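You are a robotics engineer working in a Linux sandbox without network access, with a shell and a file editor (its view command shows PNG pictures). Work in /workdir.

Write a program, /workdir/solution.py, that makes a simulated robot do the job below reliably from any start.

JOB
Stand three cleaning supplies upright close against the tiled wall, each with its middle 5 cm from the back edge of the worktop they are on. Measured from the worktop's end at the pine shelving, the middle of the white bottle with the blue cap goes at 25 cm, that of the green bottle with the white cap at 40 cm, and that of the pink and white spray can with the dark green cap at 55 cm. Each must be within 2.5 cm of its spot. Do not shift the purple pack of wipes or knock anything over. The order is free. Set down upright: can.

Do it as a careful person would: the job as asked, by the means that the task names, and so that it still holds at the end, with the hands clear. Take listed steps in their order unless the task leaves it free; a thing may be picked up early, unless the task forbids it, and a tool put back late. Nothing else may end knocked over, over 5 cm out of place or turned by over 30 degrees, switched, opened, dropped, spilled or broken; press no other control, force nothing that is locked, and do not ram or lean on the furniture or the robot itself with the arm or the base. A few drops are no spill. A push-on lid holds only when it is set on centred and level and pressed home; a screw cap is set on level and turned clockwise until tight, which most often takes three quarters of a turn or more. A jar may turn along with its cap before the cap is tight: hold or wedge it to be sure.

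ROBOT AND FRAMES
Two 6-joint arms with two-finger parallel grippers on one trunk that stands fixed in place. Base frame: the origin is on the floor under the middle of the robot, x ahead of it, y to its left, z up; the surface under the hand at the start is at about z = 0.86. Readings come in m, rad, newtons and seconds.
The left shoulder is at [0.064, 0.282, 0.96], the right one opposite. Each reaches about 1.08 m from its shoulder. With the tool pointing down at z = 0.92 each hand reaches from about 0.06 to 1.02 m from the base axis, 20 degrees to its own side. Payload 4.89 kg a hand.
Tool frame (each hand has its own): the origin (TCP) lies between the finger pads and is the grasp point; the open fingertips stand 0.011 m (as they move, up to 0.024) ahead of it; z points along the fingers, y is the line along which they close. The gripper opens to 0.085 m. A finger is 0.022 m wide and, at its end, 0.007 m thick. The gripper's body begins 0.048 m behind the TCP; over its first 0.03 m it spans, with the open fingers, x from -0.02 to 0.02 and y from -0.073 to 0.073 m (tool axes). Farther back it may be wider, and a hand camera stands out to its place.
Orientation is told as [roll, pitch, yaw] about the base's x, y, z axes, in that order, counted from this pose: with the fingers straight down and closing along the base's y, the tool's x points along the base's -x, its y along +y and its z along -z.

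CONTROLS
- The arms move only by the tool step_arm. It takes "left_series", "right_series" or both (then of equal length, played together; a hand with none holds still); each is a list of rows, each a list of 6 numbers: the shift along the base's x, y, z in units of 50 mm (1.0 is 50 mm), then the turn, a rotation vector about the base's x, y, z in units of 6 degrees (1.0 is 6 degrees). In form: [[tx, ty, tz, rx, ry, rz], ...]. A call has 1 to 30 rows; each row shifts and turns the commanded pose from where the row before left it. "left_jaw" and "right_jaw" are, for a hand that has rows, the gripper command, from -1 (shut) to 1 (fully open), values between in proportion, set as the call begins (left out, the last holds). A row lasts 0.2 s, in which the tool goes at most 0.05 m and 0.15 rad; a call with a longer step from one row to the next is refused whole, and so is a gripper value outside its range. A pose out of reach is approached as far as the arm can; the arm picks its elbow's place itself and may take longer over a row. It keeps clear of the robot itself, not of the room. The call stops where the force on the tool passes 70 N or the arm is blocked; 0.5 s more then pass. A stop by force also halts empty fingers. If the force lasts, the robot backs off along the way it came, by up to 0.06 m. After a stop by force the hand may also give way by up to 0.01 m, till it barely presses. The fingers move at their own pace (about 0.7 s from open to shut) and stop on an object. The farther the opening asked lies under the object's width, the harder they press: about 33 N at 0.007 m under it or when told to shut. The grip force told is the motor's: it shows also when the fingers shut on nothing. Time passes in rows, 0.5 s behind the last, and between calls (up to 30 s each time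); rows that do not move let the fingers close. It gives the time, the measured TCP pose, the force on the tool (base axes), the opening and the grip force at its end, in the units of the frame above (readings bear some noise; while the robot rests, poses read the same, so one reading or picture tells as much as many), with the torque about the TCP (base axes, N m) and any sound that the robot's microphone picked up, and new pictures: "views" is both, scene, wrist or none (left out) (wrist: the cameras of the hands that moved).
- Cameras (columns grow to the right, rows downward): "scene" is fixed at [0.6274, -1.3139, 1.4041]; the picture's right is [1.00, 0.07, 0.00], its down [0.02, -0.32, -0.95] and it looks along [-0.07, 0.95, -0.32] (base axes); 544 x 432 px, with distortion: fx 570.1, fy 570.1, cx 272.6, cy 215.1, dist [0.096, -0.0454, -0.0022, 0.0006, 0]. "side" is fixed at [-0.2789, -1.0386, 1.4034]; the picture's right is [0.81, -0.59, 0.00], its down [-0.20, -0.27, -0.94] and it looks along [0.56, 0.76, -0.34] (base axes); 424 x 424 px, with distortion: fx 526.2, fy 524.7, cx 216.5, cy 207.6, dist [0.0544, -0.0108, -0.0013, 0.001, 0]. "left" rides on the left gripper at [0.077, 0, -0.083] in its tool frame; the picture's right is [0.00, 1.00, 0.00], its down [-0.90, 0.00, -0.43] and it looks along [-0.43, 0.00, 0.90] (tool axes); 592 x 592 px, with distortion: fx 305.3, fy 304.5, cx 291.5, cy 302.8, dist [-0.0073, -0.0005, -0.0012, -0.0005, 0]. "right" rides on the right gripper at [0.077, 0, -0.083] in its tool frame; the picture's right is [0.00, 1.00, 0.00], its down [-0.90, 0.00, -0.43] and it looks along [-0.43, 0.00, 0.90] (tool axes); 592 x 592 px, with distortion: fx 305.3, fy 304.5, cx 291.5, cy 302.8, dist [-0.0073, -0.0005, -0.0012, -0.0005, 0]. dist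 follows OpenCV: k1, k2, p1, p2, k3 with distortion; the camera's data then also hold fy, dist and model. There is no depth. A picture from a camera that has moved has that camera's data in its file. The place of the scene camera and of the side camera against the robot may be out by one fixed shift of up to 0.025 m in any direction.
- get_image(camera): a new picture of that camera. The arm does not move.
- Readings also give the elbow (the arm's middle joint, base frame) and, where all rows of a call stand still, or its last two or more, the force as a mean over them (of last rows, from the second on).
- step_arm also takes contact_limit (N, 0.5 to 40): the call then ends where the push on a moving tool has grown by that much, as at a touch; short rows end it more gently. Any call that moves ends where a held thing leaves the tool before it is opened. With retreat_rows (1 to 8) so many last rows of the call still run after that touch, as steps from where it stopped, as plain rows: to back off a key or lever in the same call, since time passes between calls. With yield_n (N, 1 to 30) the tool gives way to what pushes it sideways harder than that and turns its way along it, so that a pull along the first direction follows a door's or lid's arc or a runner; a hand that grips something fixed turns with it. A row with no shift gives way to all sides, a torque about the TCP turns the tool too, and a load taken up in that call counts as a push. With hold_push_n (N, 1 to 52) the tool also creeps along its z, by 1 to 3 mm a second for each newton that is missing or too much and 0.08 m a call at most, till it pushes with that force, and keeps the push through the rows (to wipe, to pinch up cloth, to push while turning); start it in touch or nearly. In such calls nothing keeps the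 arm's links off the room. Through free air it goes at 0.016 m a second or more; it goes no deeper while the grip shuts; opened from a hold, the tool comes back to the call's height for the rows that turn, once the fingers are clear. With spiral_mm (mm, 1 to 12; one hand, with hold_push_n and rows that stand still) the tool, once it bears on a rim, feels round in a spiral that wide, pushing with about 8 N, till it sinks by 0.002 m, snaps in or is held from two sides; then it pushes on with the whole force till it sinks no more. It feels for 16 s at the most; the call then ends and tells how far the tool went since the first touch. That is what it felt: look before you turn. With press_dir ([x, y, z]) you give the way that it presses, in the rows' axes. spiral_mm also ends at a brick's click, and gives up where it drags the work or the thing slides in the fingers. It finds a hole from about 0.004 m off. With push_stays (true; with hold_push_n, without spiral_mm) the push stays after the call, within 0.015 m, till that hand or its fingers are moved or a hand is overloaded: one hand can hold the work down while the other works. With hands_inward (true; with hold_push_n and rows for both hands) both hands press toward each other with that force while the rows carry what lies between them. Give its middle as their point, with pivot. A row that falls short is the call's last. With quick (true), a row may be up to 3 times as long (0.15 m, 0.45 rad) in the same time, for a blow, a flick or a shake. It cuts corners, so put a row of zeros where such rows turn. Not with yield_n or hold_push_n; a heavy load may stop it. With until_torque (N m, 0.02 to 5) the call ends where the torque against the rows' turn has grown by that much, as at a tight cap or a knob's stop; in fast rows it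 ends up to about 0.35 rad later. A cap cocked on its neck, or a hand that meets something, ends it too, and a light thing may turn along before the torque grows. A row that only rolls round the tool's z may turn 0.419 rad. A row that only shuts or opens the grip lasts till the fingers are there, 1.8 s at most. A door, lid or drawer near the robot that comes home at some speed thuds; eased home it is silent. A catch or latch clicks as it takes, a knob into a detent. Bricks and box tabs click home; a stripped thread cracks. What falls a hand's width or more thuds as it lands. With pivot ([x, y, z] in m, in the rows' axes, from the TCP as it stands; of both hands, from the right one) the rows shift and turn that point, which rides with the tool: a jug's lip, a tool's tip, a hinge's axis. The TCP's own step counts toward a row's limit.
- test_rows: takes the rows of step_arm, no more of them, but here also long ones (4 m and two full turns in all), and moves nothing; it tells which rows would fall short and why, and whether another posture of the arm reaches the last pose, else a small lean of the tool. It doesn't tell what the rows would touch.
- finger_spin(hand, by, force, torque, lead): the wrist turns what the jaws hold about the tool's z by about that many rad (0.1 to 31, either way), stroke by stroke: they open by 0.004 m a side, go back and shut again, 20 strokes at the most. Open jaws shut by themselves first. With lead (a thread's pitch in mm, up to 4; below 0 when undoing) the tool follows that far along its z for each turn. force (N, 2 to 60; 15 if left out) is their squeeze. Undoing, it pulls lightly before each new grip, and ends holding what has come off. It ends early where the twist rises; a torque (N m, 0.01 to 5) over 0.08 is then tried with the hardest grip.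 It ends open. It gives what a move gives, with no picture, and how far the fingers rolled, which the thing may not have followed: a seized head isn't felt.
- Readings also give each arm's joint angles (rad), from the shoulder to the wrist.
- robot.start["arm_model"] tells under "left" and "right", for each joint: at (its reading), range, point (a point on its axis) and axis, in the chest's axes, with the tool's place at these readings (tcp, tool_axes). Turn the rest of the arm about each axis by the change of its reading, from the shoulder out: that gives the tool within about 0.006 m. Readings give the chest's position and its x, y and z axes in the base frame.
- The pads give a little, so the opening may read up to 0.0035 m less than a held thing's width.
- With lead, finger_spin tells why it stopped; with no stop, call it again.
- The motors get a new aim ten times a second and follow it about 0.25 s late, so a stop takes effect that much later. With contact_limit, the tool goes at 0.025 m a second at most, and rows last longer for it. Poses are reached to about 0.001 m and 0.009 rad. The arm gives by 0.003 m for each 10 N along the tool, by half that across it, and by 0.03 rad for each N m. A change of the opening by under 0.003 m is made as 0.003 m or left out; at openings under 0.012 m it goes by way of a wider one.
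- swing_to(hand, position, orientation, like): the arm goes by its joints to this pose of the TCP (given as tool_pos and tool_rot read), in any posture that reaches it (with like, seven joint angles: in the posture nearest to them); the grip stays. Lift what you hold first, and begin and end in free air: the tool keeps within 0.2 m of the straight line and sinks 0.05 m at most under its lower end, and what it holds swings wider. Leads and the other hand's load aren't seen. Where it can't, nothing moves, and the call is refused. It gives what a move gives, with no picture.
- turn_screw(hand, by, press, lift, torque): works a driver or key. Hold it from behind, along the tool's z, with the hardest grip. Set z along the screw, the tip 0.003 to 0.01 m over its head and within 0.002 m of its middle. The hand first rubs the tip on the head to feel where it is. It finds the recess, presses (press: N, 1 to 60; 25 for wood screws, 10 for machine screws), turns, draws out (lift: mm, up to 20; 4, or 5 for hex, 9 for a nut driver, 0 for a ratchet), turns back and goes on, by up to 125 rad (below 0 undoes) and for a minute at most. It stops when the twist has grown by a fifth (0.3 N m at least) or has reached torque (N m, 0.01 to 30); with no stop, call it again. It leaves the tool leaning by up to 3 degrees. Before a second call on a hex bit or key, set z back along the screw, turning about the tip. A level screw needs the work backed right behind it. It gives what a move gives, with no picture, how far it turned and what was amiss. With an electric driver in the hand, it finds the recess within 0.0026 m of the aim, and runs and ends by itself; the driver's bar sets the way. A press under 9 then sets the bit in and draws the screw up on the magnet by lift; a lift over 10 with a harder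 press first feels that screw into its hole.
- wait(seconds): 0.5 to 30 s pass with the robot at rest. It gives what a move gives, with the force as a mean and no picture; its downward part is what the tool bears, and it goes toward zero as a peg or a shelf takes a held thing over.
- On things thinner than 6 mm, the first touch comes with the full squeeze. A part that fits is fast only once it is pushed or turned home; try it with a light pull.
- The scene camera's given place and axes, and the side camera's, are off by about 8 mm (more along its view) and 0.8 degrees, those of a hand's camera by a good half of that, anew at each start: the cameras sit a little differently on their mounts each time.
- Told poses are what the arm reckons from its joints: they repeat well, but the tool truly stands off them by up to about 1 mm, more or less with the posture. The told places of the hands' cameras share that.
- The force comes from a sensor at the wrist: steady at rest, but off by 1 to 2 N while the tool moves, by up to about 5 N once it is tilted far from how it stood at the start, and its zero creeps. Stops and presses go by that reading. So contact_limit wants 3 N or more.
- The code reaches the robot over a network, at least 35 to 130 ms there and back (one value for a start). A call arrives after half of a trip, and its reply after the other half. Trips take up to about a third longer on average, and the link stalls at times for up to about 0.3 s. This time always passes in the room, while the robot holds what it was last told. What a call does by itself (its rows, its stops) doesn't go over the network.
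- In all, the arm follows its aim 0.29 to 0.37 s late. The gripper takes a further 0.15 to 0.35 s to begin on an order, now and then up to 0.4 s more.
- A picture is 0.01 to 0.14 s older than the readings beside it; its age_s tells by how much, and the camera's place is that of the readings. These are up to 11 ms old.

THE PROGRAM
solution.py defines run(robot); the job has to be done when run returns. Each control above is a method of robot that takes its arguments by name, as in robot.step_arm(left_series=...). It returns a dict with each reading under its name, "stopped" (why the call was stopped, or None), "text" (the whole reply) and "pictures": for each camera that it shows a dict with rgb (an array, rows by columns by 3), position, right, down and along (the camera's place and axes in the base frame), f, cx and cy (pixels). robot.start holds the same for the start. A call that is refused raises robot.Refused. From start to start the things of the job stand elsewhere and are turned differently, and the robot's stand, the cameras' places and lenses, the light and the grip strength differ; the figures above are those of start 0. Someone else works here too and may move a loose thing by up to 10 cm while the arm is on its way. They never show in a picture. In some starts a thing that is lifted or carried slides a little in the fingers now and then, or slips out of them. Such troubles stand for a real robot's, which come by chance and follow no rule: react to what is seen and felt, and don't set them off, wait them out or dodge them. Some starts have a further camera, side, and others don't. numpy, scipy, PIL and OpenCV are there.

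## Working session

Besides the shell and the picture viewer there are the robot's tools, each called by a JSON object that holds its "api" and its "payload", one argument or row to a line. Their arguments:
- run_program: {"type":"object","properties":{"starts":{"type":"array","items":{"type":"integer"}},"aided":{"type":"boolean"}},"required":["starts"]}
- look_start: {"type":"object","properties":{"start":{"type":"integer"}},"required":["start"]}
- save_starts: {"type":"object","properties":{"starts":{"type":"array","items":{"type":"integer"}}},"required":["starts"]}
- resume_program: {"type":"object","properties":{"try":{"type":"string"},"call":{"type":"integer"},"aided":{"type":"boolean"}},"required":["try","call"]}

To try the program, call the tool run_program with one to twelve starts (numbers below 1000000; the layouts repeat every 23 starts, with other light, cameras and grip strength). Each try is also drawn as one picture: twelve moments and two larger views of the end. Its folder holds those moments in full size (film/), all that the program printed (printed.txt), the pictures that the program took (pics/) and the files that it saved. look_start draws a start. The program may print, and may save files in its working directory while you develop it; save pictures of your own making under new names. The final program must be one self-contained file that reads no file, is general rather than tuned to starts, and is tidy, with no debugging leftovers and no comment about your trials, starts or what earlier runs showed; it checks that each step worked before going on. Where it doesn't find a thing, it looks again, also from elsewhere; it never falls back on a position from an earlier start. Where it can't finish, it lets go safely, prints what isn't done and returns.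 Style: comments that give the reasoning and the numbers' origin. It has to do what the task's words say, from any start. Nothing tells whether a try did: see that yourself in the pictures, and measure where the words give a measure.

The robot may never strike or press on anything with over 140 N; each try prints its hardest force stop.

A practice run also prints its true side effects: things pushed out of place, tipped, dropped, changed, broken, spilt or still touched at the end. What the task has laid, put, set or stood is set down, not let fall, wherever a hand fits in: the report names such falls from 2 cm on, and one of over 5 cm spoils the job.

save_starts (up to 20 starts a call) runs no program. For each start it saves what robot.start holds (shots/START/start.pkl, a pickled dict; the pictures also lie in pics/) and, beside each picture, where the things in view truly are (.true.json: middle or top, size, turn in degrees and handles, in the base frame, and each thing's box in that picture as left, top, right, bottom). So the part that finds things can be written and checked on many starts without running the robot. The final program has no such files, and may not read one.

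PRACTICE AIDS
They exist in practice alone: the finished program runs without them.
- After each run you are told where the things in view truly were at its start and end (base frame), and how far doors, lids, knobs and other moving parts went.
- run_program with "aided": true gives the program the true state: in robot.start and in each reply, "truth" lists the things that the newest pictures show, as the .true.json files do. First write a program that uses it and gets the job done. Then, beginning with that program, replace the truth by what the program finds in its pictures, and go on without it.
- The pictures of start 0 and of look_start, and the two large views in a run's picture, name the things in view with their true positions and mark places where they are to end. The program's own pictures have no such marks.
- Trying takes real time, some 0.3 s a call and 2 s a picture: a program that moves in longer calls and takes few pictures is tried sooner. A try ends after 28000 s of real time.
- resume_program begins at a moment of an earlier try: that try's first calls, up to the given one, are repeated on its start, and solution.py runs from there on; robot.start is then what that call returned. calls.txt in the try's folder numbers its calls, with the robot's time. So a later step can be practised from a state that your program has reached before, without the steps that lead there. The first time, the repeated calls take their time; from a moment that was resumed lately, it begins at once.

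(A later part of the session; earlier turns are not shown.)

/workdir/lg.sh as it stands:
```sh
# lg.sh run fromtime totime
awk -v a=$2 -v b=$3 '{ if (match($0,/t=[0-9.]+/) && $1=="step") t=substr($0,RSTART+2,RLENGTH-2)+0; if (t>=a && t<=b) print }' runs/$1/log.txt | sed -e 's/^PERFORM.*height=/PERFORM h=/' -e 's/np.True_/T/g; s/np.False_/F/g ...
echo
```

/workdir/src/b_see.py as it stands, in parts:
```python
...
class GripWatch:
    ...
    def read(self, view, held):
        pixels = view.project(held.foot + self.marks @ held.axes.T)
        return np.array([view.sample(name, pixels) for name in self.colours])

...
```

View /workdir/pics/a.png

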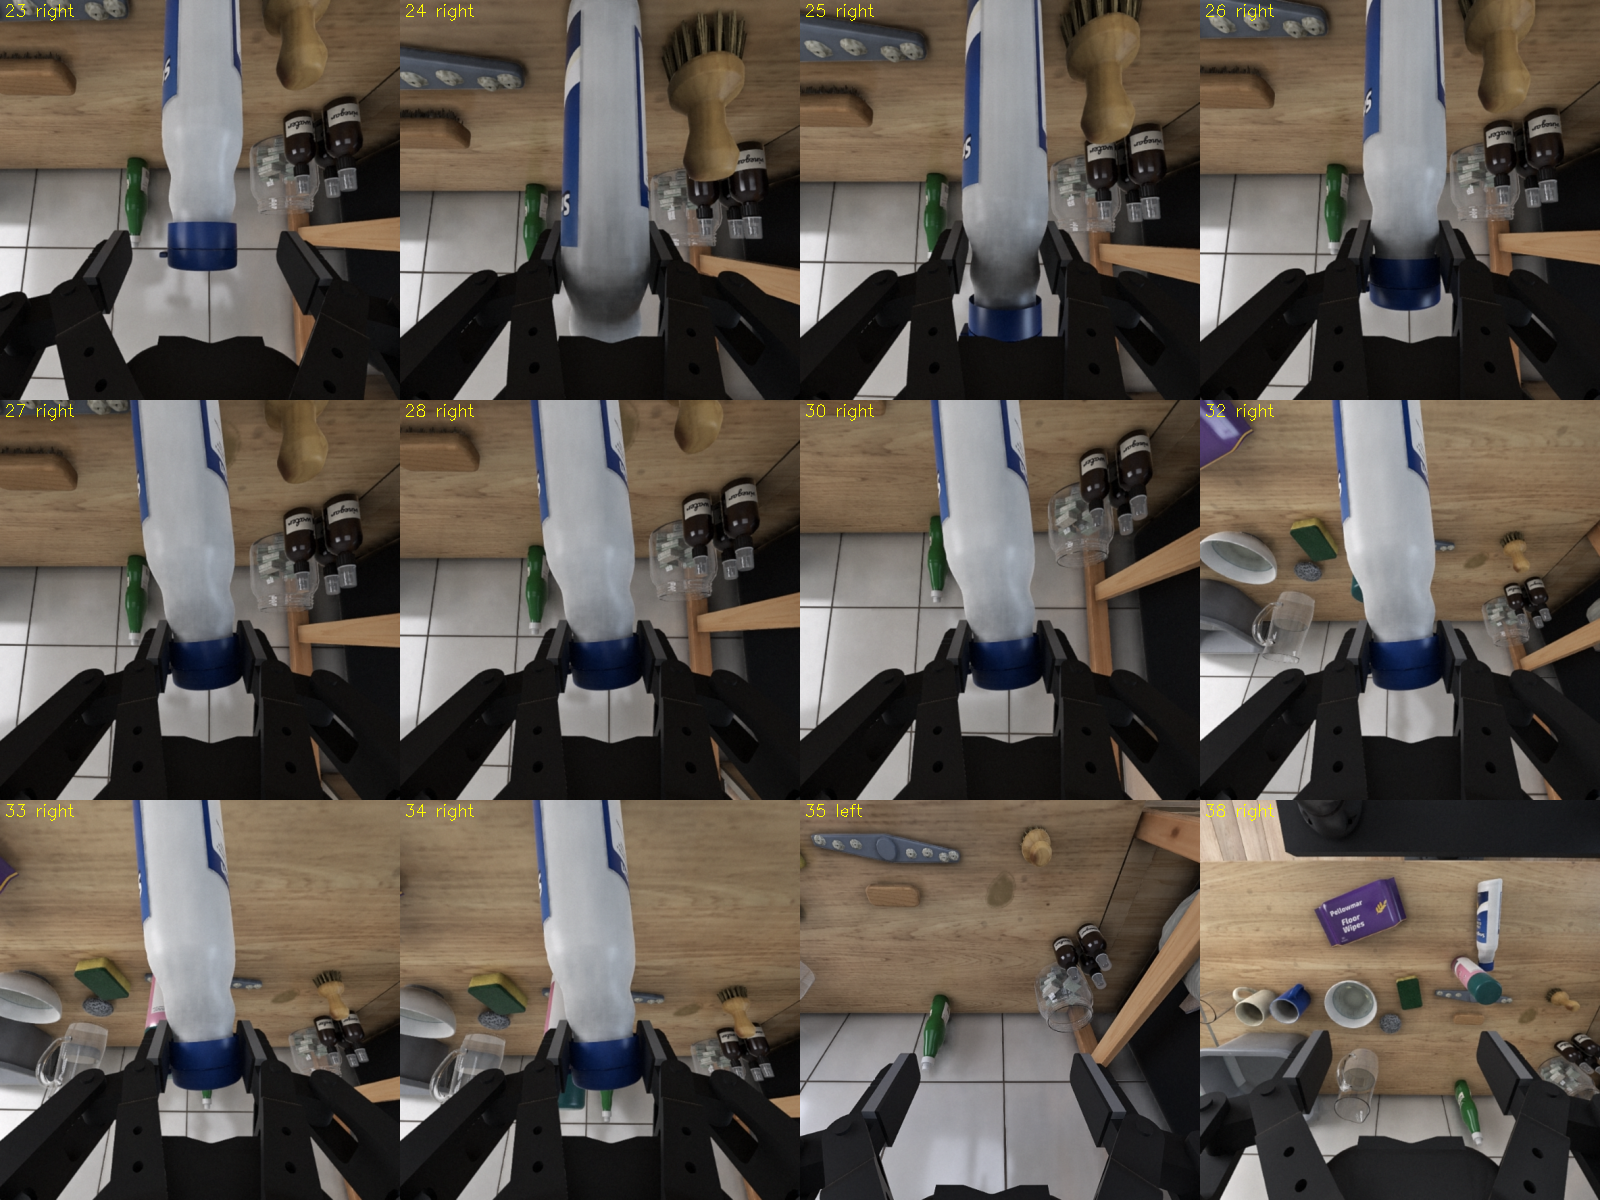

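View /workdir/runs/013_start92/film.png

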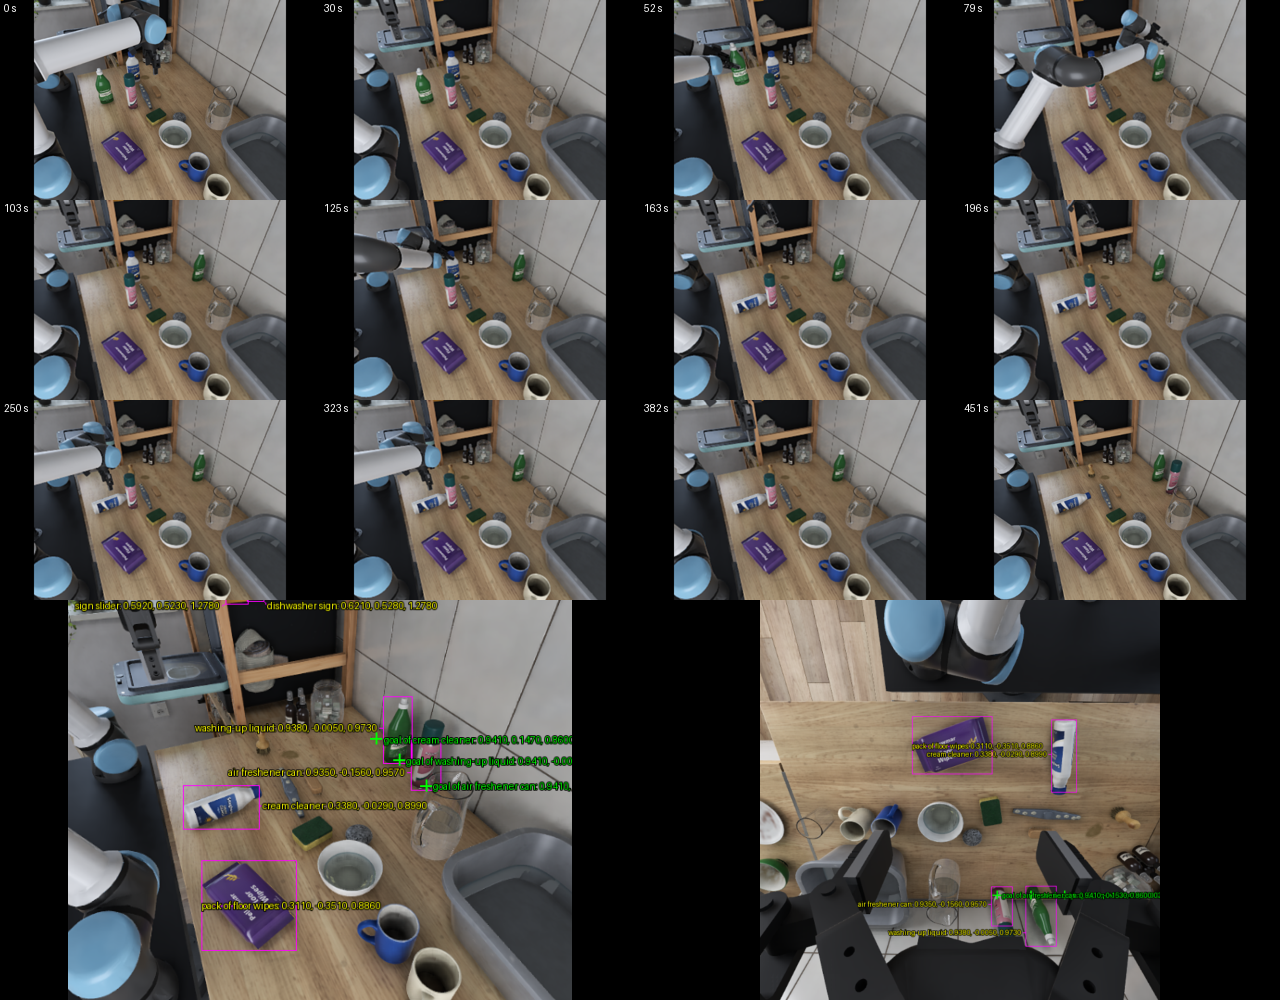

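```bash
cd /workdir && cat runs/013_start114/printed.txt; sh lg.sh 013_start114 20 420 | grep -v '^[lr] t=[0-9.]* \[0\.\(27\|36\|57\)[0-9]*, -\?0\.[0-9]*, 1\.\(4\|3\|26\)' | cut -c1-190
```

```text
room 0.992 0.445 0.1
green r h125 t47 w0 yaw 0 op85 ->[0.05 0.4 ] 
spray l h135 t56 w0 yaw 0 op85 ->[0.05 0.55] 
white l h172 t27 w0 yaw -2 op85 ->[0.05 0.25] 
  slid h194 b8 t19
  stop t=193 stopped in row 8 (left hand): the held thing left the tool; the comman
The white bottle needs another try: it slipped out of the fingers.
white l h100 t102 w1 yaw 95 op85 ->[0.64 0.53] lying
  stop t=257 stopped in row 3 (left hand): the force on the tool changed by as much
The white bottle needs another try: it slipped out of the fingers.
white l h100 t52 w1 yaw 90 op85 ->[0.05 0.25] 
  stop t=308 stopped in row 11 (left hand): the held thing left the tool; the comma
The white bottle needs another try: it slipped out of the fingers.
survey views 6 ['white', 'green', 'spray']
Not done: the white bottle lies on its side.
Done: the green bottle stands 2 mm from its spot.
Done: the spray can stands 2 mm from its spot.
clock 342 real 548 pics 69

SURVEY 4 [('white', [0.431, 0.264, 0.96], -2, T, 0.65), ('green', [0.343, 0.149, 0.96], 0, T, 0.7), ('spray', [0.444, -0.016, 0.96], 0, T, 0.65)]
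PERFORM h=0.125, back=0.01, tilt=0.8203047484373349, across_wide=False) right
r t=35.7 [0.333, 0.15, 1.135, 0.822, -0.005] w 0.0852 F [1.4, 0.2, -1.1] pic8 |  refit [0.3412, 0.1487, 0.96] 0 1 0.7 |  refit [0.3425, 0.1489, 0.96] 0 5 0.7
r t=39.8 [0.333, 0.149, 1.06, 0.817, -0.006] w 0.0852 F [2.2, -0.5, -0.7] {'cl': 6}  pic9 |  refit [0.337, 0.149, 0.96] 0 1 0.42 |  refit [0.3423, 0.149, 0.96] 2 6 0.62
r t=43.9 [0.333, 0.149, 0.985, 0.816, 0.003] w 0.0852 F [1.2, 0.5, -0.2] {'cl': 6} 
r t=46.4 [0.333, 0.149, 0.986, 0.82, 0.004] w 0.0495 F [3.0, 0.5, -0.8] {'right_jaw': -1.0}  pic10
r t=48.1 [0.332, 0.148, 1.01, 0.822, 0.003] w 0.0495 F [2.2, 0.1, -4.9] pic11 |  watch False 0.125 0.01 47
r t=50.5 [0.333, 0.149, 1.122, 0.822, 0.005] w 0.0495 F [1.9, 0.3, -4.5] pic12 |  watch False 0.125 0.01 47
r t=53.3 [0.51, 0.114, 1.122, 0.817, 0.059] w 0.0495 F [1.2, 0.6, -4.2] pic13 |  watch False 0.125 0.01 47
r t=56.3 [0.686, 0.078, 1.12, 0.819, 0.119] w 0.0495 F [1.8, 0.6, -4.0] pic14 |  watch False 0.125 0.01 47
r t=59.1 [0.862, 0.044, 1.12, 0.824, 0.175] w 0.0495 F [1.9, 0.2, -3.6] pic15 |  watch False 0.125 0.01 47
r t=65.5 [0.928, 0.044, 1.01, 0.824, 0.173] w 0.0495 F [1.9, 0.5, -4.0] {'cl': 5}  pic16 |  watch False 0.125 0.01 47
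r t=69.9 [0.928, 0.044, 0.988, 0.82, 0.173] w 0.0495 F [2.8, 0.0, -2.6] {'cl': 4} stopped in row 18 (right hand) CONTACT pic17 |  watch False 0.125 0.01 47
r t=72.7 [0.928, 0.044, 0.988, 0.82, 0.173] w 0.0849 F [2.7, -0.1, -0.9] {'right_jaw': 1.0} 
r t=76.0 [0.929, 0.044, 1.134, 0.82, 0.173] w 0.0852 F [2.1, 0.6, -0.8]
r t=81.5 [0.268, -0.329, 1.42, -0.0, 0.003] w 0.0852 F [0.9, 0.5, -0.1]
SURVEY 4 [('white', [0.431, 0.264, 0.96], -2, T, 0.67), ('green', [0.94, 0.046, 0.96], 8, T, 0.3), ('spray', [0.444, -0.016, 0.96], 0, T, 0.63)]
PERFORM h=0.135, back=0.01, tilt=0.9773843811168246, across_wide=False) left
l t=104.8 [0.434, -0.016, 1.134, 0.979, 0.002] w 0.0852 F [-0.7, 1.3, -0.2] pic22 |  refit [0.4436, -0.0152, 0.96] 0 1 0.82 |  refit [0.4441, -0.0153, 0.96] 0 5 0.67
l t=108.7 [0.435, -0.015, 1.065, 0.975, 0.001] w 0.0852 F [-0.1, 1.2, -0.4] {'cl': 6}  pic23 |  refit [0.4442, -0.0152, 0.96] 0 1 0.64 |  refit [0.4442, -0.0153, 0.96] 0 6 0.66
l t=112.5 [0.434, -0.015, 0.996, 0.977, 0.001] w 0.0852 F [-0.5, 0.6, -0.5] {'cl': 6} 
l t=115.0 [0.434, -0.015, 0.995, 0.978, 0.002] w 0.0564 F [-0.6, 0.5, -0.2] {'left_jaw': -1.0}  pic24
l t=116.7 [0.434, -0.015, 1.02, 0.978, 0.0] w 0.0564 F [-0.6, 0.9, -4.2] pic25 |  watch False 0.135 0.01 56
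l t=119.1 [0.434, -0.015, 1.138, 0.978, 0.0] w 0.0564 F [-0.1, 0.9, -3.8] pic26 |  watch False 0.135 0.01 56
l t=122.1 [0.649, -0.058, 1.134, 0.979, -0.174] w 0.0564 F [-0.4, 0.9, -3.6] pic27 |  watch False 0.135 0.01 56
l t=125.1 [0.862, -0.101, 1.129, 0.983, -0.343] w 0.0564 F [0.1, 0.5, -3.8] pic28 |  watch False 0.135 0.01 56
l t=131.5 [0.929, -0.101, 1.02, 0.974, -0.354] w 0.0564 F [0.0, 0.0, -3.4] {'cl': 5}  pic29 |  watch False 0.135 0.01 56
l t=135.7 [0.929, -0.101, 1.001, 0.974, -0.352] w 0.0564 F [-0.2, 0.1, -3.0] {'cl': 4} stopped in row 17 (left hand) CONTACT pic30 |  watch False 0.135 0.01 56
l t=138.5 [0.929, -0.102, 1.001, 0.974, -0.352] w 0.0852 F [0.1, 0.1, -0.9] {'left_jaw': 1.0} 
l t=141.4 [0.929, -0.102, 1.135, 0.972, -0.354] w 0.0852 F [0.3, 0.0, -1.1]
SURVEY 4 [('white', [0.431, 0.264, 0.96], -2, T, 0.67), ('green', [0.94, 0.046, 0.96], 8, T, 0.35), ('spray', [0.94, -0.106, 0.96], 0, T, 0.5)]
PERFORM h=0.172, back=0.007297297297297297, tilt=0.47123889803846897, across_wide=False) left
l t=169.2 [0.424, 0.265, 1.135, 0.471, -0.034] w 0.0852 F [0.3, 0.2, 0.4] pic35 |  refit [0.4325, 0.2639, 0.96] -2 1 0.7 |  refit [0.4319, 0.2641, 0.96] 0 5 0.69
l t=172.3 [0.425, 0.264, 1.083, 0.471, -0.034] w 0.0852 F [0.4, 0.3, -0.3] {'cl': 6}  pic36 |  refit [0.4336, 0.264, 0.96] -2 1 0.7 |  refit [0.4322, 0.2643, 0.96] 0 6 0.68
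l t=175.5 [0.425, 0.264, 1.033, 0.471, -0.043] w 0.0852 F [0.1, 0.1, 0.0] {'cl': 6} 
l t=178.0 [0.425, 0.264, 1.033, 0.471, -0.043] w 0.0444 F [0.9, 0.1, -0.1] {'left_jaw': -1.0}  pic37
l t=180.5 [0.425, 0.264, 1.058, 0.469, -0.042] w 0.0435 F [0.6, -0.2, -1.2] pic38 |  watch True 0.194 0.008 20
l t=183.2 [0.426, 0.264, 1.082, 0.469, -0.042] w 0.0435 F [0.2, -0.1, -7.1] pic39 |  watch False 0.194 0.008 20
l t=185.6 [0.425, 0.264, 1.191, 0.469, -0.042] w 0.0435 F [0.6, 0.2, -7.5] pic40 |  watch False 0.194 0.008 20
l t=188.3 [0.559, 0.229, 1.19, 0.408, -0.02] w 0.0435 F [0.3, 0.1, -7.0] pic41 |  watch False 0.194 0.008 20
l t=191.0 [0.692, 0.196, 1.19, 0.344, 0.003] w 0.0435 F [0.2, -0.5, -7.4] pic42 |  watch False 0.194 0.008 20
l t=193.3 [0.855, 0.196, 1.189, 0.335, -0.004] w 0.0189 F [-0.6, 0.0, -0.2] {} stopped in row 8 (left hand) LEFT
l t=195.2 [0.855, 0.196, 1.189, 0.337, -0.004] w 0.0 F [-0.5, -0.1, -0.5] {'left_jaw': -1.0} 
l t=198.5 [0.705, 0.198, 1.229, 0.337, -0.004] w 0.0 F [0.5, 0.1, -0.4]
r t=212.3 [0.573, -0.174, 1.259, 0.384, -0.003] w 0.0852 F [0.8, 0.7, -1.3] pic43 pic44
SURVEY 4 [('white', [0.78, 0.266, 0.883], 95, F, 0.34), ('green', [0.94, 0.046, 0.96], 8, T, 0.34), ('spray', [0.94, -0.106, 0.96], 0, T, 0.48)]
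PERFORM h=0.1, back=np.float64(0.003675675675675675), tilt=1.7802358370342162, across_wide=True) left
l t=231.5 [0.78, 0.266, 1.03, 0.209, 1.674] w 0.0852 F [-0.5, -0.2, 0.0] pic47 |  refit [0.7793, 0.2663, 0.883] 95 1 0.37 |  refit [0.7796, 0.2662, 0.883] 96 5 0.34
l t=236.3 [0.78, 0.266, 0.937, 0.209, 1.672] w 0.0852 F [-0.4, -0.1, 0.7] {'cl': 6}  pic48 |  refit [0.7793, 0.2666, 0.883] 95 1 0.24 |  refit [0.7794, 0.2665, 0.883] 95 6 0.32
l t=239.4 [0.779, 0.267, 0.886, 0.211, 1.673] w 0.0852 F [-0.2, 0.1, 0.2] {'cl': 6} 
l t=241.8 [0.779, 0.266, 0.886, 0.211, 1.674] w 0.0789 F [-1.6, -0.4, 0.3] {'left_jaw': -1.0}  pic49
l t=243.4 [0.779, 0.266, 0.912, 0.21, 1.674] w 0.0789 F [-0.7, 0.0, -7.0] pic50 |  watch False 0.1 0.004 102
l t=246.6 [0.779, 0.267, 1.151, 0.21, 1.674] w 0.0789 F [-0.2, 0.6, -7.3] pic51 |  watch False 0.1 0.004 102
l t=249.4 [0.637, 0.182, 1.109, 0.209, 1.642] w 0.0789 F [0.4, 0.1, -6.7] pic52 |  watch False 0.1 0.004 102
l t=252.2 [0.494, 0.097, 1.065, 0.213, 1.603] w 0.0789 F [-0.1, 0.1, -6.5] pic53 |  watch False 0.1 0.004 102
l t=255.0 [0.352, 0.012, 1.022, 0.209, 1.571] w 0.0789 F [-0.2, 0.2, -6.8] pic54 |  watch False 0.1 0.004 102
l t=257.3 [0.352, 0.012, 0.998, 0.208, 1.573] w 0.0792 F [0.0, -0.4, -0.2] {'cl': 5} stopped in row 3 (left hand) CONTACT
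l t=259.2 [0.352, 0.012, 0.998, 0.208, 1.572] w 0.0 F [0.0, -0.2, -0.4] {'left_jaw': -1.0} 
l t=262.1 [0.352, 0.012, 1.135, 0.208, 1.572] w 0.0 F [-0.7, -0.2, 0.0]
SURVEY 4 [('white', [0.324, 0.01, 0.883], 90, F, 0.43), ('green', [0.94, 0.046, 0.96], 8, T, 0.33), ('spray', [0.94, -0.106, 0.96], 0, T, 0.49)]
PERFORM h=0.1, back=np.float64(0.003675675675675675), tilt=0.9075712110370514, across_wide=True) left
l t=292.6 [0.324, 0.01, 1.03, -0.663, 1.575] w 0.0849 F [0.3, -1.4, -0.3] pic59 |  refit [0.3235, 0.0106, 0.883] 90 1 0.48 |  refit [0.3238, 0.0106, 0.883] 90 5 0.44
l t=297.4 [0.324, 0.01, 0.937, -0.667, 1.583] w 0.0849 F [0.6, -2.0, -0.5] {'cl': 6}  pic60 |  refit [0.3244, 0.0129, 0.883] 90 1 0.62 |  refit [0.3241, 0.0107, 0.883] 90 6 0.45
l t=300.6 [0.324, 0.011, 0.886, -0.663, 1.583] w 0.0849 F [0.9, -1.9, -0.7] {'cl': 6} 
l t=302.9 [0.324, 0.011, 0.887, -0.66, 1.584] w 0.0792 F [0.7, -1.6, -0.4] {'left_jaw': -1.0}  pic61
l t=304.6 [0.324, 0.011, 0.912, -0.662, 1.585] w 0.0792 F [1.0, -1.9, -7.7] pic62 |  watch False 0.1 0.004 52
l t=307.8 [0.324, 0.011, 1.151, -0.658, 1.577] w 0.0444 F [0.4, -1.9, -0.9] {} stopped in row 11 (left hand) LEFT
l t=309.7 [0.324, 0.011, 1.151, -0.66, 1.577] w 0.0 F [0.5, -1.6, -0.4] {'left_jaw': -1.0} 
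l t=311.8 [0.324, 0.011, 1.192, -0.658, 1.577] w 0.0 F [0.3, -2.1, -0.9]
l t=316.3 [0.269, 0.33, 1.42, -0.0, 0.004] w 0.0 F [0.1, -0.6, -0.2]
l t=319.2 [0.269, 0.33, 1.42, -0.0, 0.004] w 0.0852 F [0.2, -0.5, -0.3] {'left_jaw': 1.0} 
SURVEY 6 [('white', [0.009, -0.007, 0.82], 92, F, 0.37), ('green', [0.94, 0.046, 0.96], 8, T, 0.29), ('spray', [0.94, -0.106, 0.96], 0, T, 0.46)]
```

View /workdir/runs/013_start114/film.png

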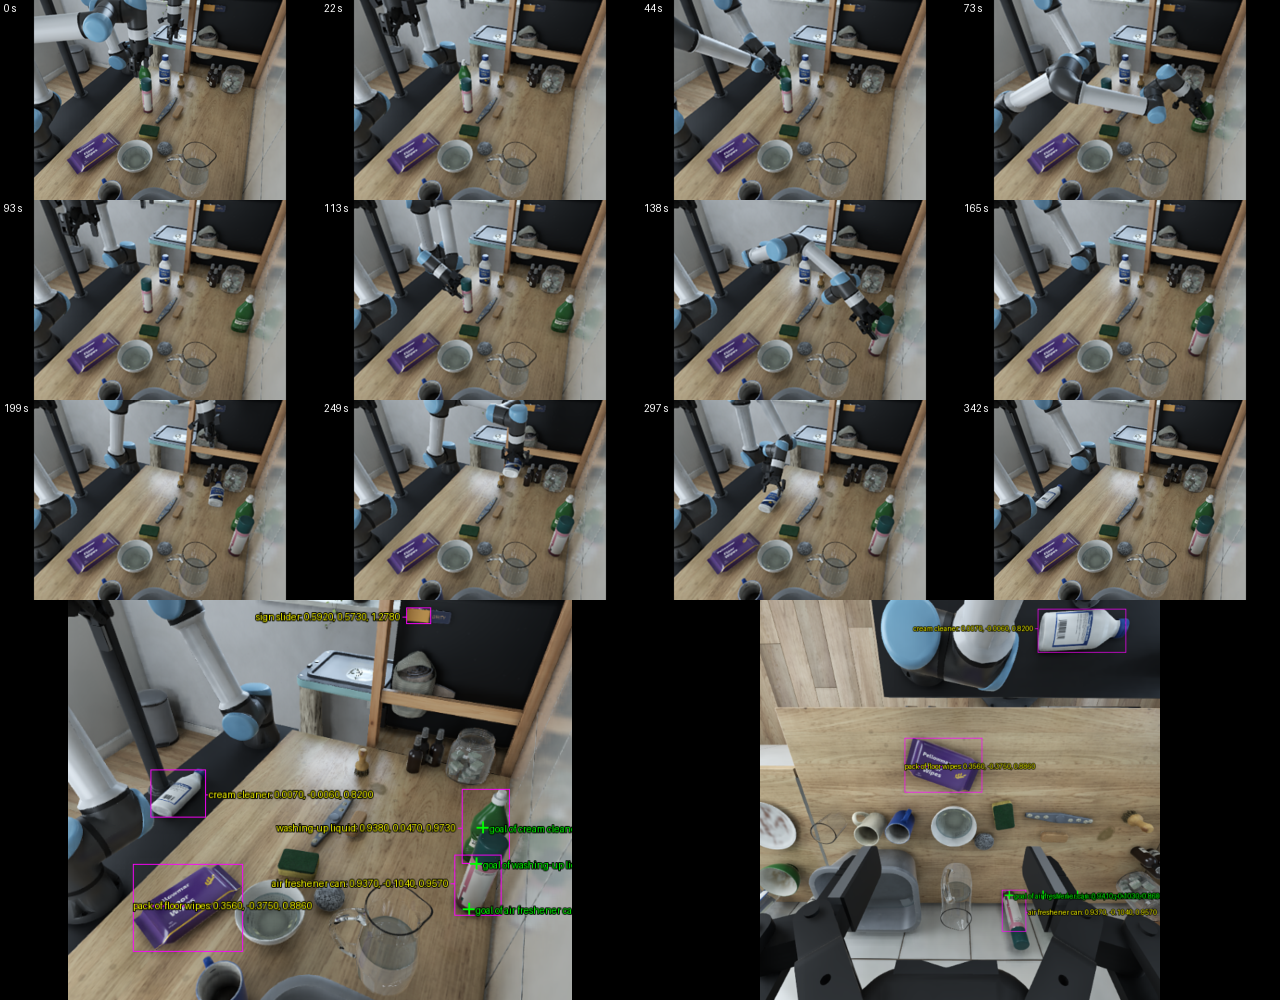

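```bash
cd /workdir && cat > tslides.py <<'E'
import re,glob,sys,os
for d in sorted(glob.glob('runs/0*_start*')):
    if not os.path.exists(d+'/log.txt') or d<sys.argv[1]: continue
    L=open(d+'/log.txt').read().split('PERFORM')[1:]
    out=[]
    for blk in L:
        name=re.search(r"name='(\w+)",blk).group(1)[0]; h=float(re.search(r"height=(?:np.float64\()?([0-9.]+)",blk).group(1)); wide='across_wide=True' in blk.split('\n')[0]
        t=0;t0=None;ev=[];last=None;end=None;z=0
        for l in blk.split('\n'):
            m=re.search(r'step \w t=([0-9.]+) \[[^,]*, [^,]*, ([0-9.]+)',l)
            if m:
                t=float(m.group(1)); z=float(m.group(2))
                if "_jaw': -1" in l and t0 is None: t0=t
                elif t0 and end is None and "_jaw'" in l and "-1.0}" not in l: end=t
                if t0 and end is None and ('held thing left' in l or re.search(r'w 0\.0(0\d*)? ',l)): ev.append('OUT@%.0f z%.2f'%(t-t0,z)); end=t
            m=re.search(r'watch (?:np\.)?True_? ([-0-9.]+) ([-0-9.]+) ([-0-9]+)',l)
            if m and t0: ev.append('h%d,b%d,t%s@%.0f'%(float(m.group(1))*1e3,float(m.group(2))*1e3,m.group(3),t-t0))
        if t0: out.append('%s%d%s(%.0fs)%s'%(name,h*1e3,'W' if wide else '',(end or t)-t0,' '+' '.join(ev) if ev else ''))
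    print(d[5:],' | '.join(out))
E
python3 tslides.py runs/000
```

```text
009_start46 g120(26s) | w140(9s) OUT@9 z1.14 | s135(26s) h157,b9,t55@2
011_start46 g120(6s) OUT@6 z1.12 | g120(10s) OUT@10 z1.12 | w145(24s) | s135(24s) | g140(4s) OUT@4 z1.13 | g140(21s)
011_start49 
011_start55 g65W(66s) h62,b3,t113@4 h61,b7,t119@9 h59,b10,t124@13 h61,b6,t119@19 h62,b2,t114@31 h62,b5,t118@36 h63,b0,t113@46 h61,b9,t113@62 | g115W(29s) | s135(28s) h196,b9,t54@4 | w140(37s) h156,b17,t56@19 h238,b-6,t89@33
011_start57 g125(23s) h140,b14,t51@2 h141,b20,t57@5 h149,b19,t52@15 OUT@23 z1.11 | g120(22s) h145,b12,t56@2 | s135(27s) | w172(28s)
012_start72 w100W(35s) | g120(24s) | s135(26s)
012_start78 g100W(25s) | g100W(30s) | s135(25s) | w140(28s)
012_start80 g125(24s) | s135(27s) | w140(28s)
012_start81 g120(27s) | s135(27s) | w145W(28s)
012_start82 s135(7s) OUT@7 z1.14 | s135(32s) h222,b-4,t49@5 h222,b0,t54@23 | g125(2s) | g125(2s) | g125(29s) | w145W(13s) OUT@13 z1.14 | w140W(20s)
012_start86 s135(25s) | g125(27s)
013_start105 s135(27s) | w145W(4s) h171,b5,t47@3 OUT@4 z1.05 h195,b6,t47@6 h215,b10,t49@9 | g120W(13s) OUT@13 z1.12 | g100W(36s) h93,b22,t53@19 h92,b29,t48@21 h93,b30,t43@23 h102,b28,t35@25 h101,b31,t28@27 | g100W(28s)
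013_start106 g120W(30s) | s135(36s) h142,b13,t51@14 h193,b3,t49@24 | w140(24s)
013_start109 s135(25s) | g120W(26s) | w140(34s) h144,b19,t56@12 h141,b11,t56@31
013_start111 s135(28s) | g125(27s) | w140(30s)
013_start113 w140(24s) | s135(27s) h162,b13,t57@2 | g120W(27s)
013_start114 g125(26s) | s135(24s) | w172(15s) h194,b8,t20@2 OUT@15 z1.19 | w100W(17s) OUT@17 z1.00 | w100W(5s) OUT@5 z1.15
013_start92 g120(28s) | w140(34s) h168,b11,t56@2 h191,b11,t57@4 h194,b55,t48@7 h207,b45,t34@9 | s135(25s)
013_start94 g120(24s) | s135(28s) h157,b10,t56@2 | w140(30s)
013_start97 s138(28s) | g120(28s) | w160(25s)
013_start98 g125(24s) | s138(24s) | w140(32s) h140,b17,t57@16
```

```bash
cd /workdir && cat runs/013_start105/printed.txt; sh lg.sh 013_start105 150 520 | grep -v '^[lr] t=[0-9.]* \[0\.\(2[67]\|3[56]\|5[67]\)[0-9]*, -\?0\.[0-9]*, 1\.\(4\|3\|2[56]\)' | cut -c1-175
```

```text
room 0.992 0.593 -0.1
spray l h135 t56 w0 yaw 20 op85 ->[0.05 0.55] 
green l h125 t47 w0 yaw 152 op85 ->[0.05 0.4 ] 
The green bottle needs another try: it is turned otherwise than it seemed from afar.
green l h120 t55 w1 yaw 92 op85 ->[0.05 0.4 ] 
The green bottle needs another try: it is turned otherwise than it seemed from afar.
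white l h145 t47 w1 yaw 86 op85 ->[0.05 0.25] 
  slid h171 b5 t47
  stop t=207 stopped in row 4 (left hand): the held thing left the tool; the comman
  slid h194 b6 t47
  slid h215 b9 t49
green l h125 t47 w0 yaw 157 op85 ->[0.05 0.4 ] 
The green bottle needs another try: it is turned otherwise than it seemed from afar.
green l h120 t55 w1 yaw 88 op85 ->[0.05 0.4 ] 
  stop t=340 stopped in row 8 (left hand): the held thing left the tool; the comman
The green bottle needs another try: it slipped out of the fingers.
green r h100 t52 w1 yaw 168 op85 ->[0.64 0.61] lying
  stop t=408 stopped in row 7 (right hand): the force on the tool changed by as muc
  slid h92 b22 t52
  slid h92 b29 t47
  slid h93 b29 t43
  slid h102 b27 t35
  slid h101 b30 t28
green l h100 t58 w1 yaw 88 op85 ->[0.05 0.4 ] 
Done: the white bottle stands 2 mm from its spot.
Done: the green bottle stands 3 mm from its spot.
Done: the spray can stands 3 mm from its spot.
clock 526 real 745 pics 98

l t=153.4 [0.273, 0.442, 1.135, 0.96, 1.616] w 0.0853 F [-0.2, 0.9, 1.4] pic27 |  refit [0.2714, 0.4448, 0.96] -177 1 0.5 |  refit [0.2718, 0.4452, 0.96] 167 5 0.64
l t=155.6 [0.273, 0.442, 1.135, 0.96, 1.615] w 0.0853 F [-0.4, 0.6, 1.5] {'left_jaw': 1.0} 
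l t=157.7 [0.273, 0.441, 1.176, 0.96, 1.616] w 0.0853 F [-0.2, 1.2, 0.6]
SURVEY 4 [('white', [0.529, 0.534, 0.96], -3, T, 0.59), ('green', [0.272, 0.445, 0.96], 167, T, 0.73), ('spray', [0.939, 0.042, 0.96], 0, T, 0.49)]
PERFORM h=0.145, back=0.004, tilt=0.8203047484373349, across_wide=True) left
l t=192.5 [0.528, 0.53, 1.134, 0.819, 1.509] w 0.0853 F [-0.9, 0.7, 1.0] pic32 |  refit [0.5272, 0.535, 0.96] -3 1 0.59 |  refit [0.5283, 0.5343, 0.96] -4 5 0.59
l t=196.2 [0.528, 0.53, 1.071, 0.819, 1.517] w 0.0853 F [-1.0, 1.2, 1.4] {'cl': 6}  pic33 |  refit [0.5275, 0.5333, 0.96] -3 1 0.55 |  refit [0.528, 0.5343, 0.96] -4 6 0.58
l t=199.9 [0.528, 0.53, 1.005, 0.818, 1.508] w 0.0853 F [-0.3, 0.9, 1.3] {'cl': 6} 
l t=202.4 [0.528, 0.53, 1.005, 0.818, 1.508] w 0.0789 F [0.8, 0.7, 1.5] {'left_jaw': -1.0}  pic34
l t=205.1 [0.528, 0.53, 1.031, 0.82, 1.508] w 0.0725 F [-0.2, 0.3, 3.4] pic35 |  watch True 0.171 0.005 47
l t=206.7 [0.527, 0.53, 1.055, 0.817, 1.508] w 0.0487 F [-1.1, 0.7, 0.9] {} stopped in row 4 (left hand) LEFT
l t=208.6 [0.527, 0.53, 1.054, 0.817, 1.508] w 0.0487 F [-0.9, 0.8, 0.6] {'left_jaw': -1.0}  pic36 |  watch True 0.195 0.006 47
l t=211.1 [0.528, 0.531, 1.078, 0.815, 1.508] w 0.0391 F [-0.8, 0.7, -5.7] pic37 |  watch True 0.215 0.01 49
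l t=213.0 [0.528, 0.53, 1.104, 0.817, 1.509] w 0.0391 F [-0.9, 1.0, -6.2] pic38 |  watch False 0.215 0.01 49
l t=215.4 [0.527, 0.531, 1.213, 0.817, 1.509] w 0.0391 F [-1.2, 1.2, -6.5] pic39 |  watch False 0.215 0.01 49
l t=218.8 [0.528, 0.438, 1.211, 0.832, 0.755] w 0.0391 F [0.8, 0.3, -3.9] pic40 |  watch False 0.215 0.01 49
l t=222.3 [0.526, 0.344, 1.21, 0.857, -0.0] w 0.0391 F [2.4, -0.1, -4.0] pic41 |  watch False 0.215 0.01 49
l t=225.1 [0.695, 0.343, 1.21, 0.862, -0.007] w 0.0391 F [1.8, -0.8, -3.2] pic42 |  watch False 0.215 0.01 49
l t=227.9 [0.862, 0.343, 1.209, 0.855, 0.002] w 0.0391 F [1.4, -0.7, -3.3] pic43 |  watch False 0.215 0.01 49
l t=234.2 [0.929, 0.343, 1.101, 0.859, -0.004] w 0.0391 F [1.7, -0.4, -2.8] {'cl': 5}  pic44 |  watch False 0.215 0.01 49
l t=239.1 [0.928, 0.343, 1.076, 0.859, -0.003] w 0.0391 F [3.0, 0.0, -2.1] {'cl': 4} stopped in row 20 (left hand) CONTACT pic45 |  watch False 0.215 0.01 49
l t=242.1 [0.928, 0.343, 1.076, 0.859, -0.004] w 0.0853 F [1.9, -0.8, 3.0] {'left_jaw': 1.0} 
l t=244.6 [0.929, 0.342, 1.135, 0.859, -0.004] w 0.0853 F [1.9, -0.2, 3.2]
SURVEY 4 [('white', [0.943, 0.342, 0.96], 93, T, 0.42), ('green', [0.272, 0.445, 0.96], 167, T, 0.71), ('spray', [0.939, 0.042, 0.96], 0, T, 0.48)]
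PERFORM h=0.125, back=0.01, tilt=0.8203047484373349, across_wide=False) left
l t=277.9 [0.28, 0.441, 1.135, 0.82, 2.748] w 0.0853 F [-0.6, 0.5, -1.5] pic50 |  refit [0.2731, 0.4453, 0.96] 167 1 0.46 |  refit [0.2723, 0.4455, 0.96] 178 5 0.61
l t=280.0 [0.281, 0.441, 1.135, 0.82, 2.748] w 0.0853 F [-0.5, 0.4, -1.5] {'left_jaw': 1.0} 
l t=282.2 [0.281, 0.441, 1.175, 0.82, 2.746] w 0.0853 F [-0.7, 0.3, -2.1]
SURVEY 4 [('white', [0.943, 0.342, 0.96], 93, T, 0.42), ('green', [0.272, 0.445, 0.96], 178, T, 0.71), ('spray', [0.939, 0.042, 0.96], 0, T, 0.49)]
PERFORM h=0.12, back=0.004, tilt=0.9599310885968813, across_wide=True) left
l t=316.6 [0.272, 0.442, 1.134, 0.96, 1.533] w 0.0853 F [-0.4, 0.7, 1.3] pic55 |  refit [0.2726, 0.4452, 0.96] 178 1 0.51 |  refit [0.2721, 0.4453, 0.96] -179 5 0.63
l t=320.8 [0.273, 0.442, 1.057, 0.96, 1.535] w 0.0853 F [-0.6, 0.7, 1.7] {'cl': 6}  pic56 |  refit [0.2715, 0.4416, 0.96] 178 1 0.32 |  refit [0.2719, 0.4452, 0.96] 177 6 0.51
l t=325.1 [0.272, 0.441, 0.98, 0.962, 1.544] w 0.0853 F [-0.3, 1.6, 1.7] {'cl': 6} 
l t=327.6 [0.272, 0.441, 0.981, 0.962, 1.544] w 0.0777 F [-0.1, 1.0, 1.6] {'left_jaw': -1.0}  pic57
l t=329.3 [0.272, 0.441, 1.005, 0.962, 1.544] w 0.0777 F [-0.7, -0.1, -2.6] pic58 |  watch False 0.12 0.004 55
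l t=331.9 [0.271, 0.441, 1.117, 0.956, 1.542] w 0.0777 F [-0.9, 0.6, -1.7] pic59 |  watch False 0.12 0.004 55
l t=334.9 [0.469, 0.359, 1.117, 0.959, 1.027] w 0.0777 F [0.0, 0.4, -0.6] pic60 |  watch False 0.12 0.004 55
l t=337.9 [0.665, 0.275, 1.115, 0.963, 0.516] w 0.0768 F [1.3, -0.2, 0.6] pic61 |  watch False 0.12 0.004 55
l t=340.5 [0.848, 0.199, 1.116, 0.961, 0.035] w 0.0293 F [2.6, -0.3, 4.1] {} stopped in row 8 (left hand) LEFT
l t=342.4 [0.848, 0.199, 1.115, 0.963, 0.036] w 0.0 F [2.7, -0.6, 4.7] {'left_jaw': -1.0} 
l t=344.5 [0.849, 0.199, 1.156, 0.963, 0.036] w 0.0 F [2.5, -0.7, 3.9]
SURVEY 4 [('white', [0.943, 0.342, 0.96], 93, T, 0.41), ('green', [0.722, 0.244, 0.883], 168, F, 0.72), ('spray', [0.939, 0.042, 0.96], 0, T, 0.48)]
PERFORM h=0.1, back=np.float64(0.004), tilt=0.9075712110370514, across_wide=True) right
r t=376.5 [0.496, -0.044, 1.225, -0.337, 1.473] w 0.0853 F [0.8, -0.3, 0.3]
r t=380.4 [0.722, 0.244, 1.03, -0.661, 2.947] w 0.0853 F [0.8, -0.1, 0.8] pic66 |  refit [0.7214, 0.2458, 0.883] 168 1 0.39 |  refit [0.7218, 0.2434, 0.883] 168 5 0.67
r t=385.3 [0.722, 0.244, 0.937, -0.661, 2.947] w 0.0853 F [1.3, 0.0, 1.0] {'cl': 6}  pic67 |  refit [0.7226, 0.2472, 0.883] 168 1 0.53 |  refit [0.7217, 0.2433, 0.883] 168 6 0
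r t=388.4 [0.722, 0.243, 0.887, -0.667, 2.947] w 0.0853 F [0.9, 0.3, 1.0] {'cl': 6} 
r t=390.7 [0.722, 0.243, 0.887, -0.667, 2.947] w 0.0771 F [2.2, 0.0, 1.4] {'right_jaw': -1.0}  pic68
r t=392.6 [0.722, 0.244, 0.912, -0.665, 2.947] w 0.0771 F [1.1, -0.4, -2.4] pic69 |  watch False 0.1 0.004 52
r t=395.2 [0.721, 0.243, 1.021, -0.665, 2.946] w 0.0771 F [0.4, 0.2, -2.8] pic70 |  watch False 0.1 0.004 52
r t=398.4 [0.537, 0.162, 1.022, -0.667, 2.257] w 0.0771 F [1.8, 0.1, -2.3] pic71 |  watch False 0.1 0.004 52
r t=401.6 [0.351, 0.081, 1.022, -0.662, 1.575] w 0.0771 F [1.5, 0.1, -3.2] pic72 |  watch False 0.1 0.004 52
r t=407.7 [0.352, 0.081, 0.913, -0.66, 1.567] w 0.0725 F [1.5, -0.4, 0.7] {'cl': 5} stopped in row 7 (right hand) CONTACT
r t=409.6 [0.352, 0.081, 0.913, -0.66, 1.567] w 0.0725 F [1.6, -0.1, 0.7] {'right_jaw': -1.0}  pic73 |  watch True 0.093 0.022 53
r t=411.5 [0.351, 0.081, 0.931, -0.66, 1.567] w 0.0708 F [1.6, -0.2, -3.2] pic74 |  watch True 0.092 0.029 48
r t=414.0 [0.351, 0.081, 0.937, -0.66, 1.568] w 0.0705 F [1.1, -0.1, -2.8] pic75 |  watch True 0.093 0.03 43
r t=416.0 [0.351, 0.075, 0.938, -0.815, 1.566] w 0.0699 F [2.0, -0.5, -2.6] {'cl': 5}  pic76 |  watch True 0.102 0.028 35
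r t=418.0 [0.352, 0.083, 0.936, -0.951, 1.568] w 0.0684 F [2.1, -0.9, -3.0] {'cl': 5}  pic77 |  watch True 0.101 0.031 28
r t=420.0 [0.352, 0.083, 0.939, -1.077, 1.569] w 0.0684 F [2.2, -1.1, -3.7] {'cl': 5}  pic78 |  watch False 0.101 0.031 28
r t=424.4 [0.351, 0.083, 0.916, -1.077, 1.569] w 0.0679 F [1.9, -0.9, -2.9] {'cl': 4} stopped in row 18 (right hand) CONTACT pic79 |  watch False 0.101 0.031 28
r t=427.0 [0.351, 0.083, 0.916, -1.077, 1.569] w 0.0853 F [2.2, -0.5, 0.1] {'right_jaw': 1.0} 
r t=429.9 [0.351, 0.083, 1.03, -1.077, 1.567] w 0.0853 F [2.2, -0.9, -0.2]
SURVEY 4 [('white', [0.943, 0.342, 0.96], 93, T, 0.41), ('green', [0.351, 0.078, 0.883], 88, F, 0.6), ('spray', [0.939, 0.042, 0.96], 0, T, 0.48)]
PERFORM h=0.1, back=np.float64(0.004), tilt=1.0122909661567112, across_wide=True) left
l t=459.4 [0.349, 0.078, 1.03, -0.562, 1.553] w 0.0853 F [1.8, -0.4, 0.1] pic84 |  refit [0.3498, 0.0773, 0.883] 88 1 0.52 |  refit [0.3501, 0.0776, 0.883] 88 5 0.57
l t=464.2 [0.35, 0.077, 0.937, -0.557, 1.551] w 0.0853 F [1.5, -1.0, 0.0] {'cl': 6}  pic85 |  refit [0.3494, 0.077, 0.883] 88 1 0.4 |  refit [0.35, 0.0774, 0.883] 88 6 0.53
l t=467.3 [0.35, 0.078, 0.888, -0.562, 1.553] w 0.0853 F [1.5, -1.2, 0.4] {'cl': 6} 
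l t=469.9 [0.35, 0.078, 0.888, -0.562, 1.55] w 0.0771 F [0.8, -1.6, 4.1] {'left_jaw': -1.0}  pic86
l t=471.6 [0.35, 0.078, 0.912, -0.561, 1.552] w 0.0771 F [2.1, -0.6, -3.1] pic87 |  watch False 0.1 0.004 58
l t=474.8 [0.35, 0.078, 1.152, -0.558, 1.553] w 0.0771 F [1.7, -0.8, -2.9] pic88 |  watch False 0.1 0.004 58
l t=477.9 [0.521, 0.116, 1.133, -0.038, 1.267] w 0.0771 F [-0.6, 0.3, -3.5] pic89 |  watch False 0.1 0.004 58
l t=480.9 [0.69, 0.153, 1.114, 0.484, 0.976] w 0.0771 F [-1.1, 0.5, -1.4] pic90 |  watch False 0.1 0.004 58
l t=483.9 [0.862, 0.191, 1.094, 1.018, 0.702] w 0.0771 F [1.0, 0.0, 0.3] pic91 |  watch False 0.1 0.004 58
l t=490.7 [0.935, 0.191, 0.985, 1.01, 0.694] w 0.0771 F [0.9, 0.3, 1.1] {'cl': 5}  pic92 |  watch False 0.1 0.004 58
l t=495.5 [0.934, 0.191, 0.961, 1.011, 0.695] w 0.0771 F [1.4, -0.2, 2.1] {'cl': 4} stopped in row 20 (left hand) CONTACT pic93 |  watch False 0.1 0.004 58
l t=498.1 [0.934, 0.191, 0.961, 1.009, 0.695] w 0.0853 F [1.5, -0.1, 4.0] {'left_jaw': 1.0} 
l t=501.4 [0.934, 0.191, 1.135, 1.009, 0.695] w 0.0853 F [1.5, 0.4, 3.8]
```

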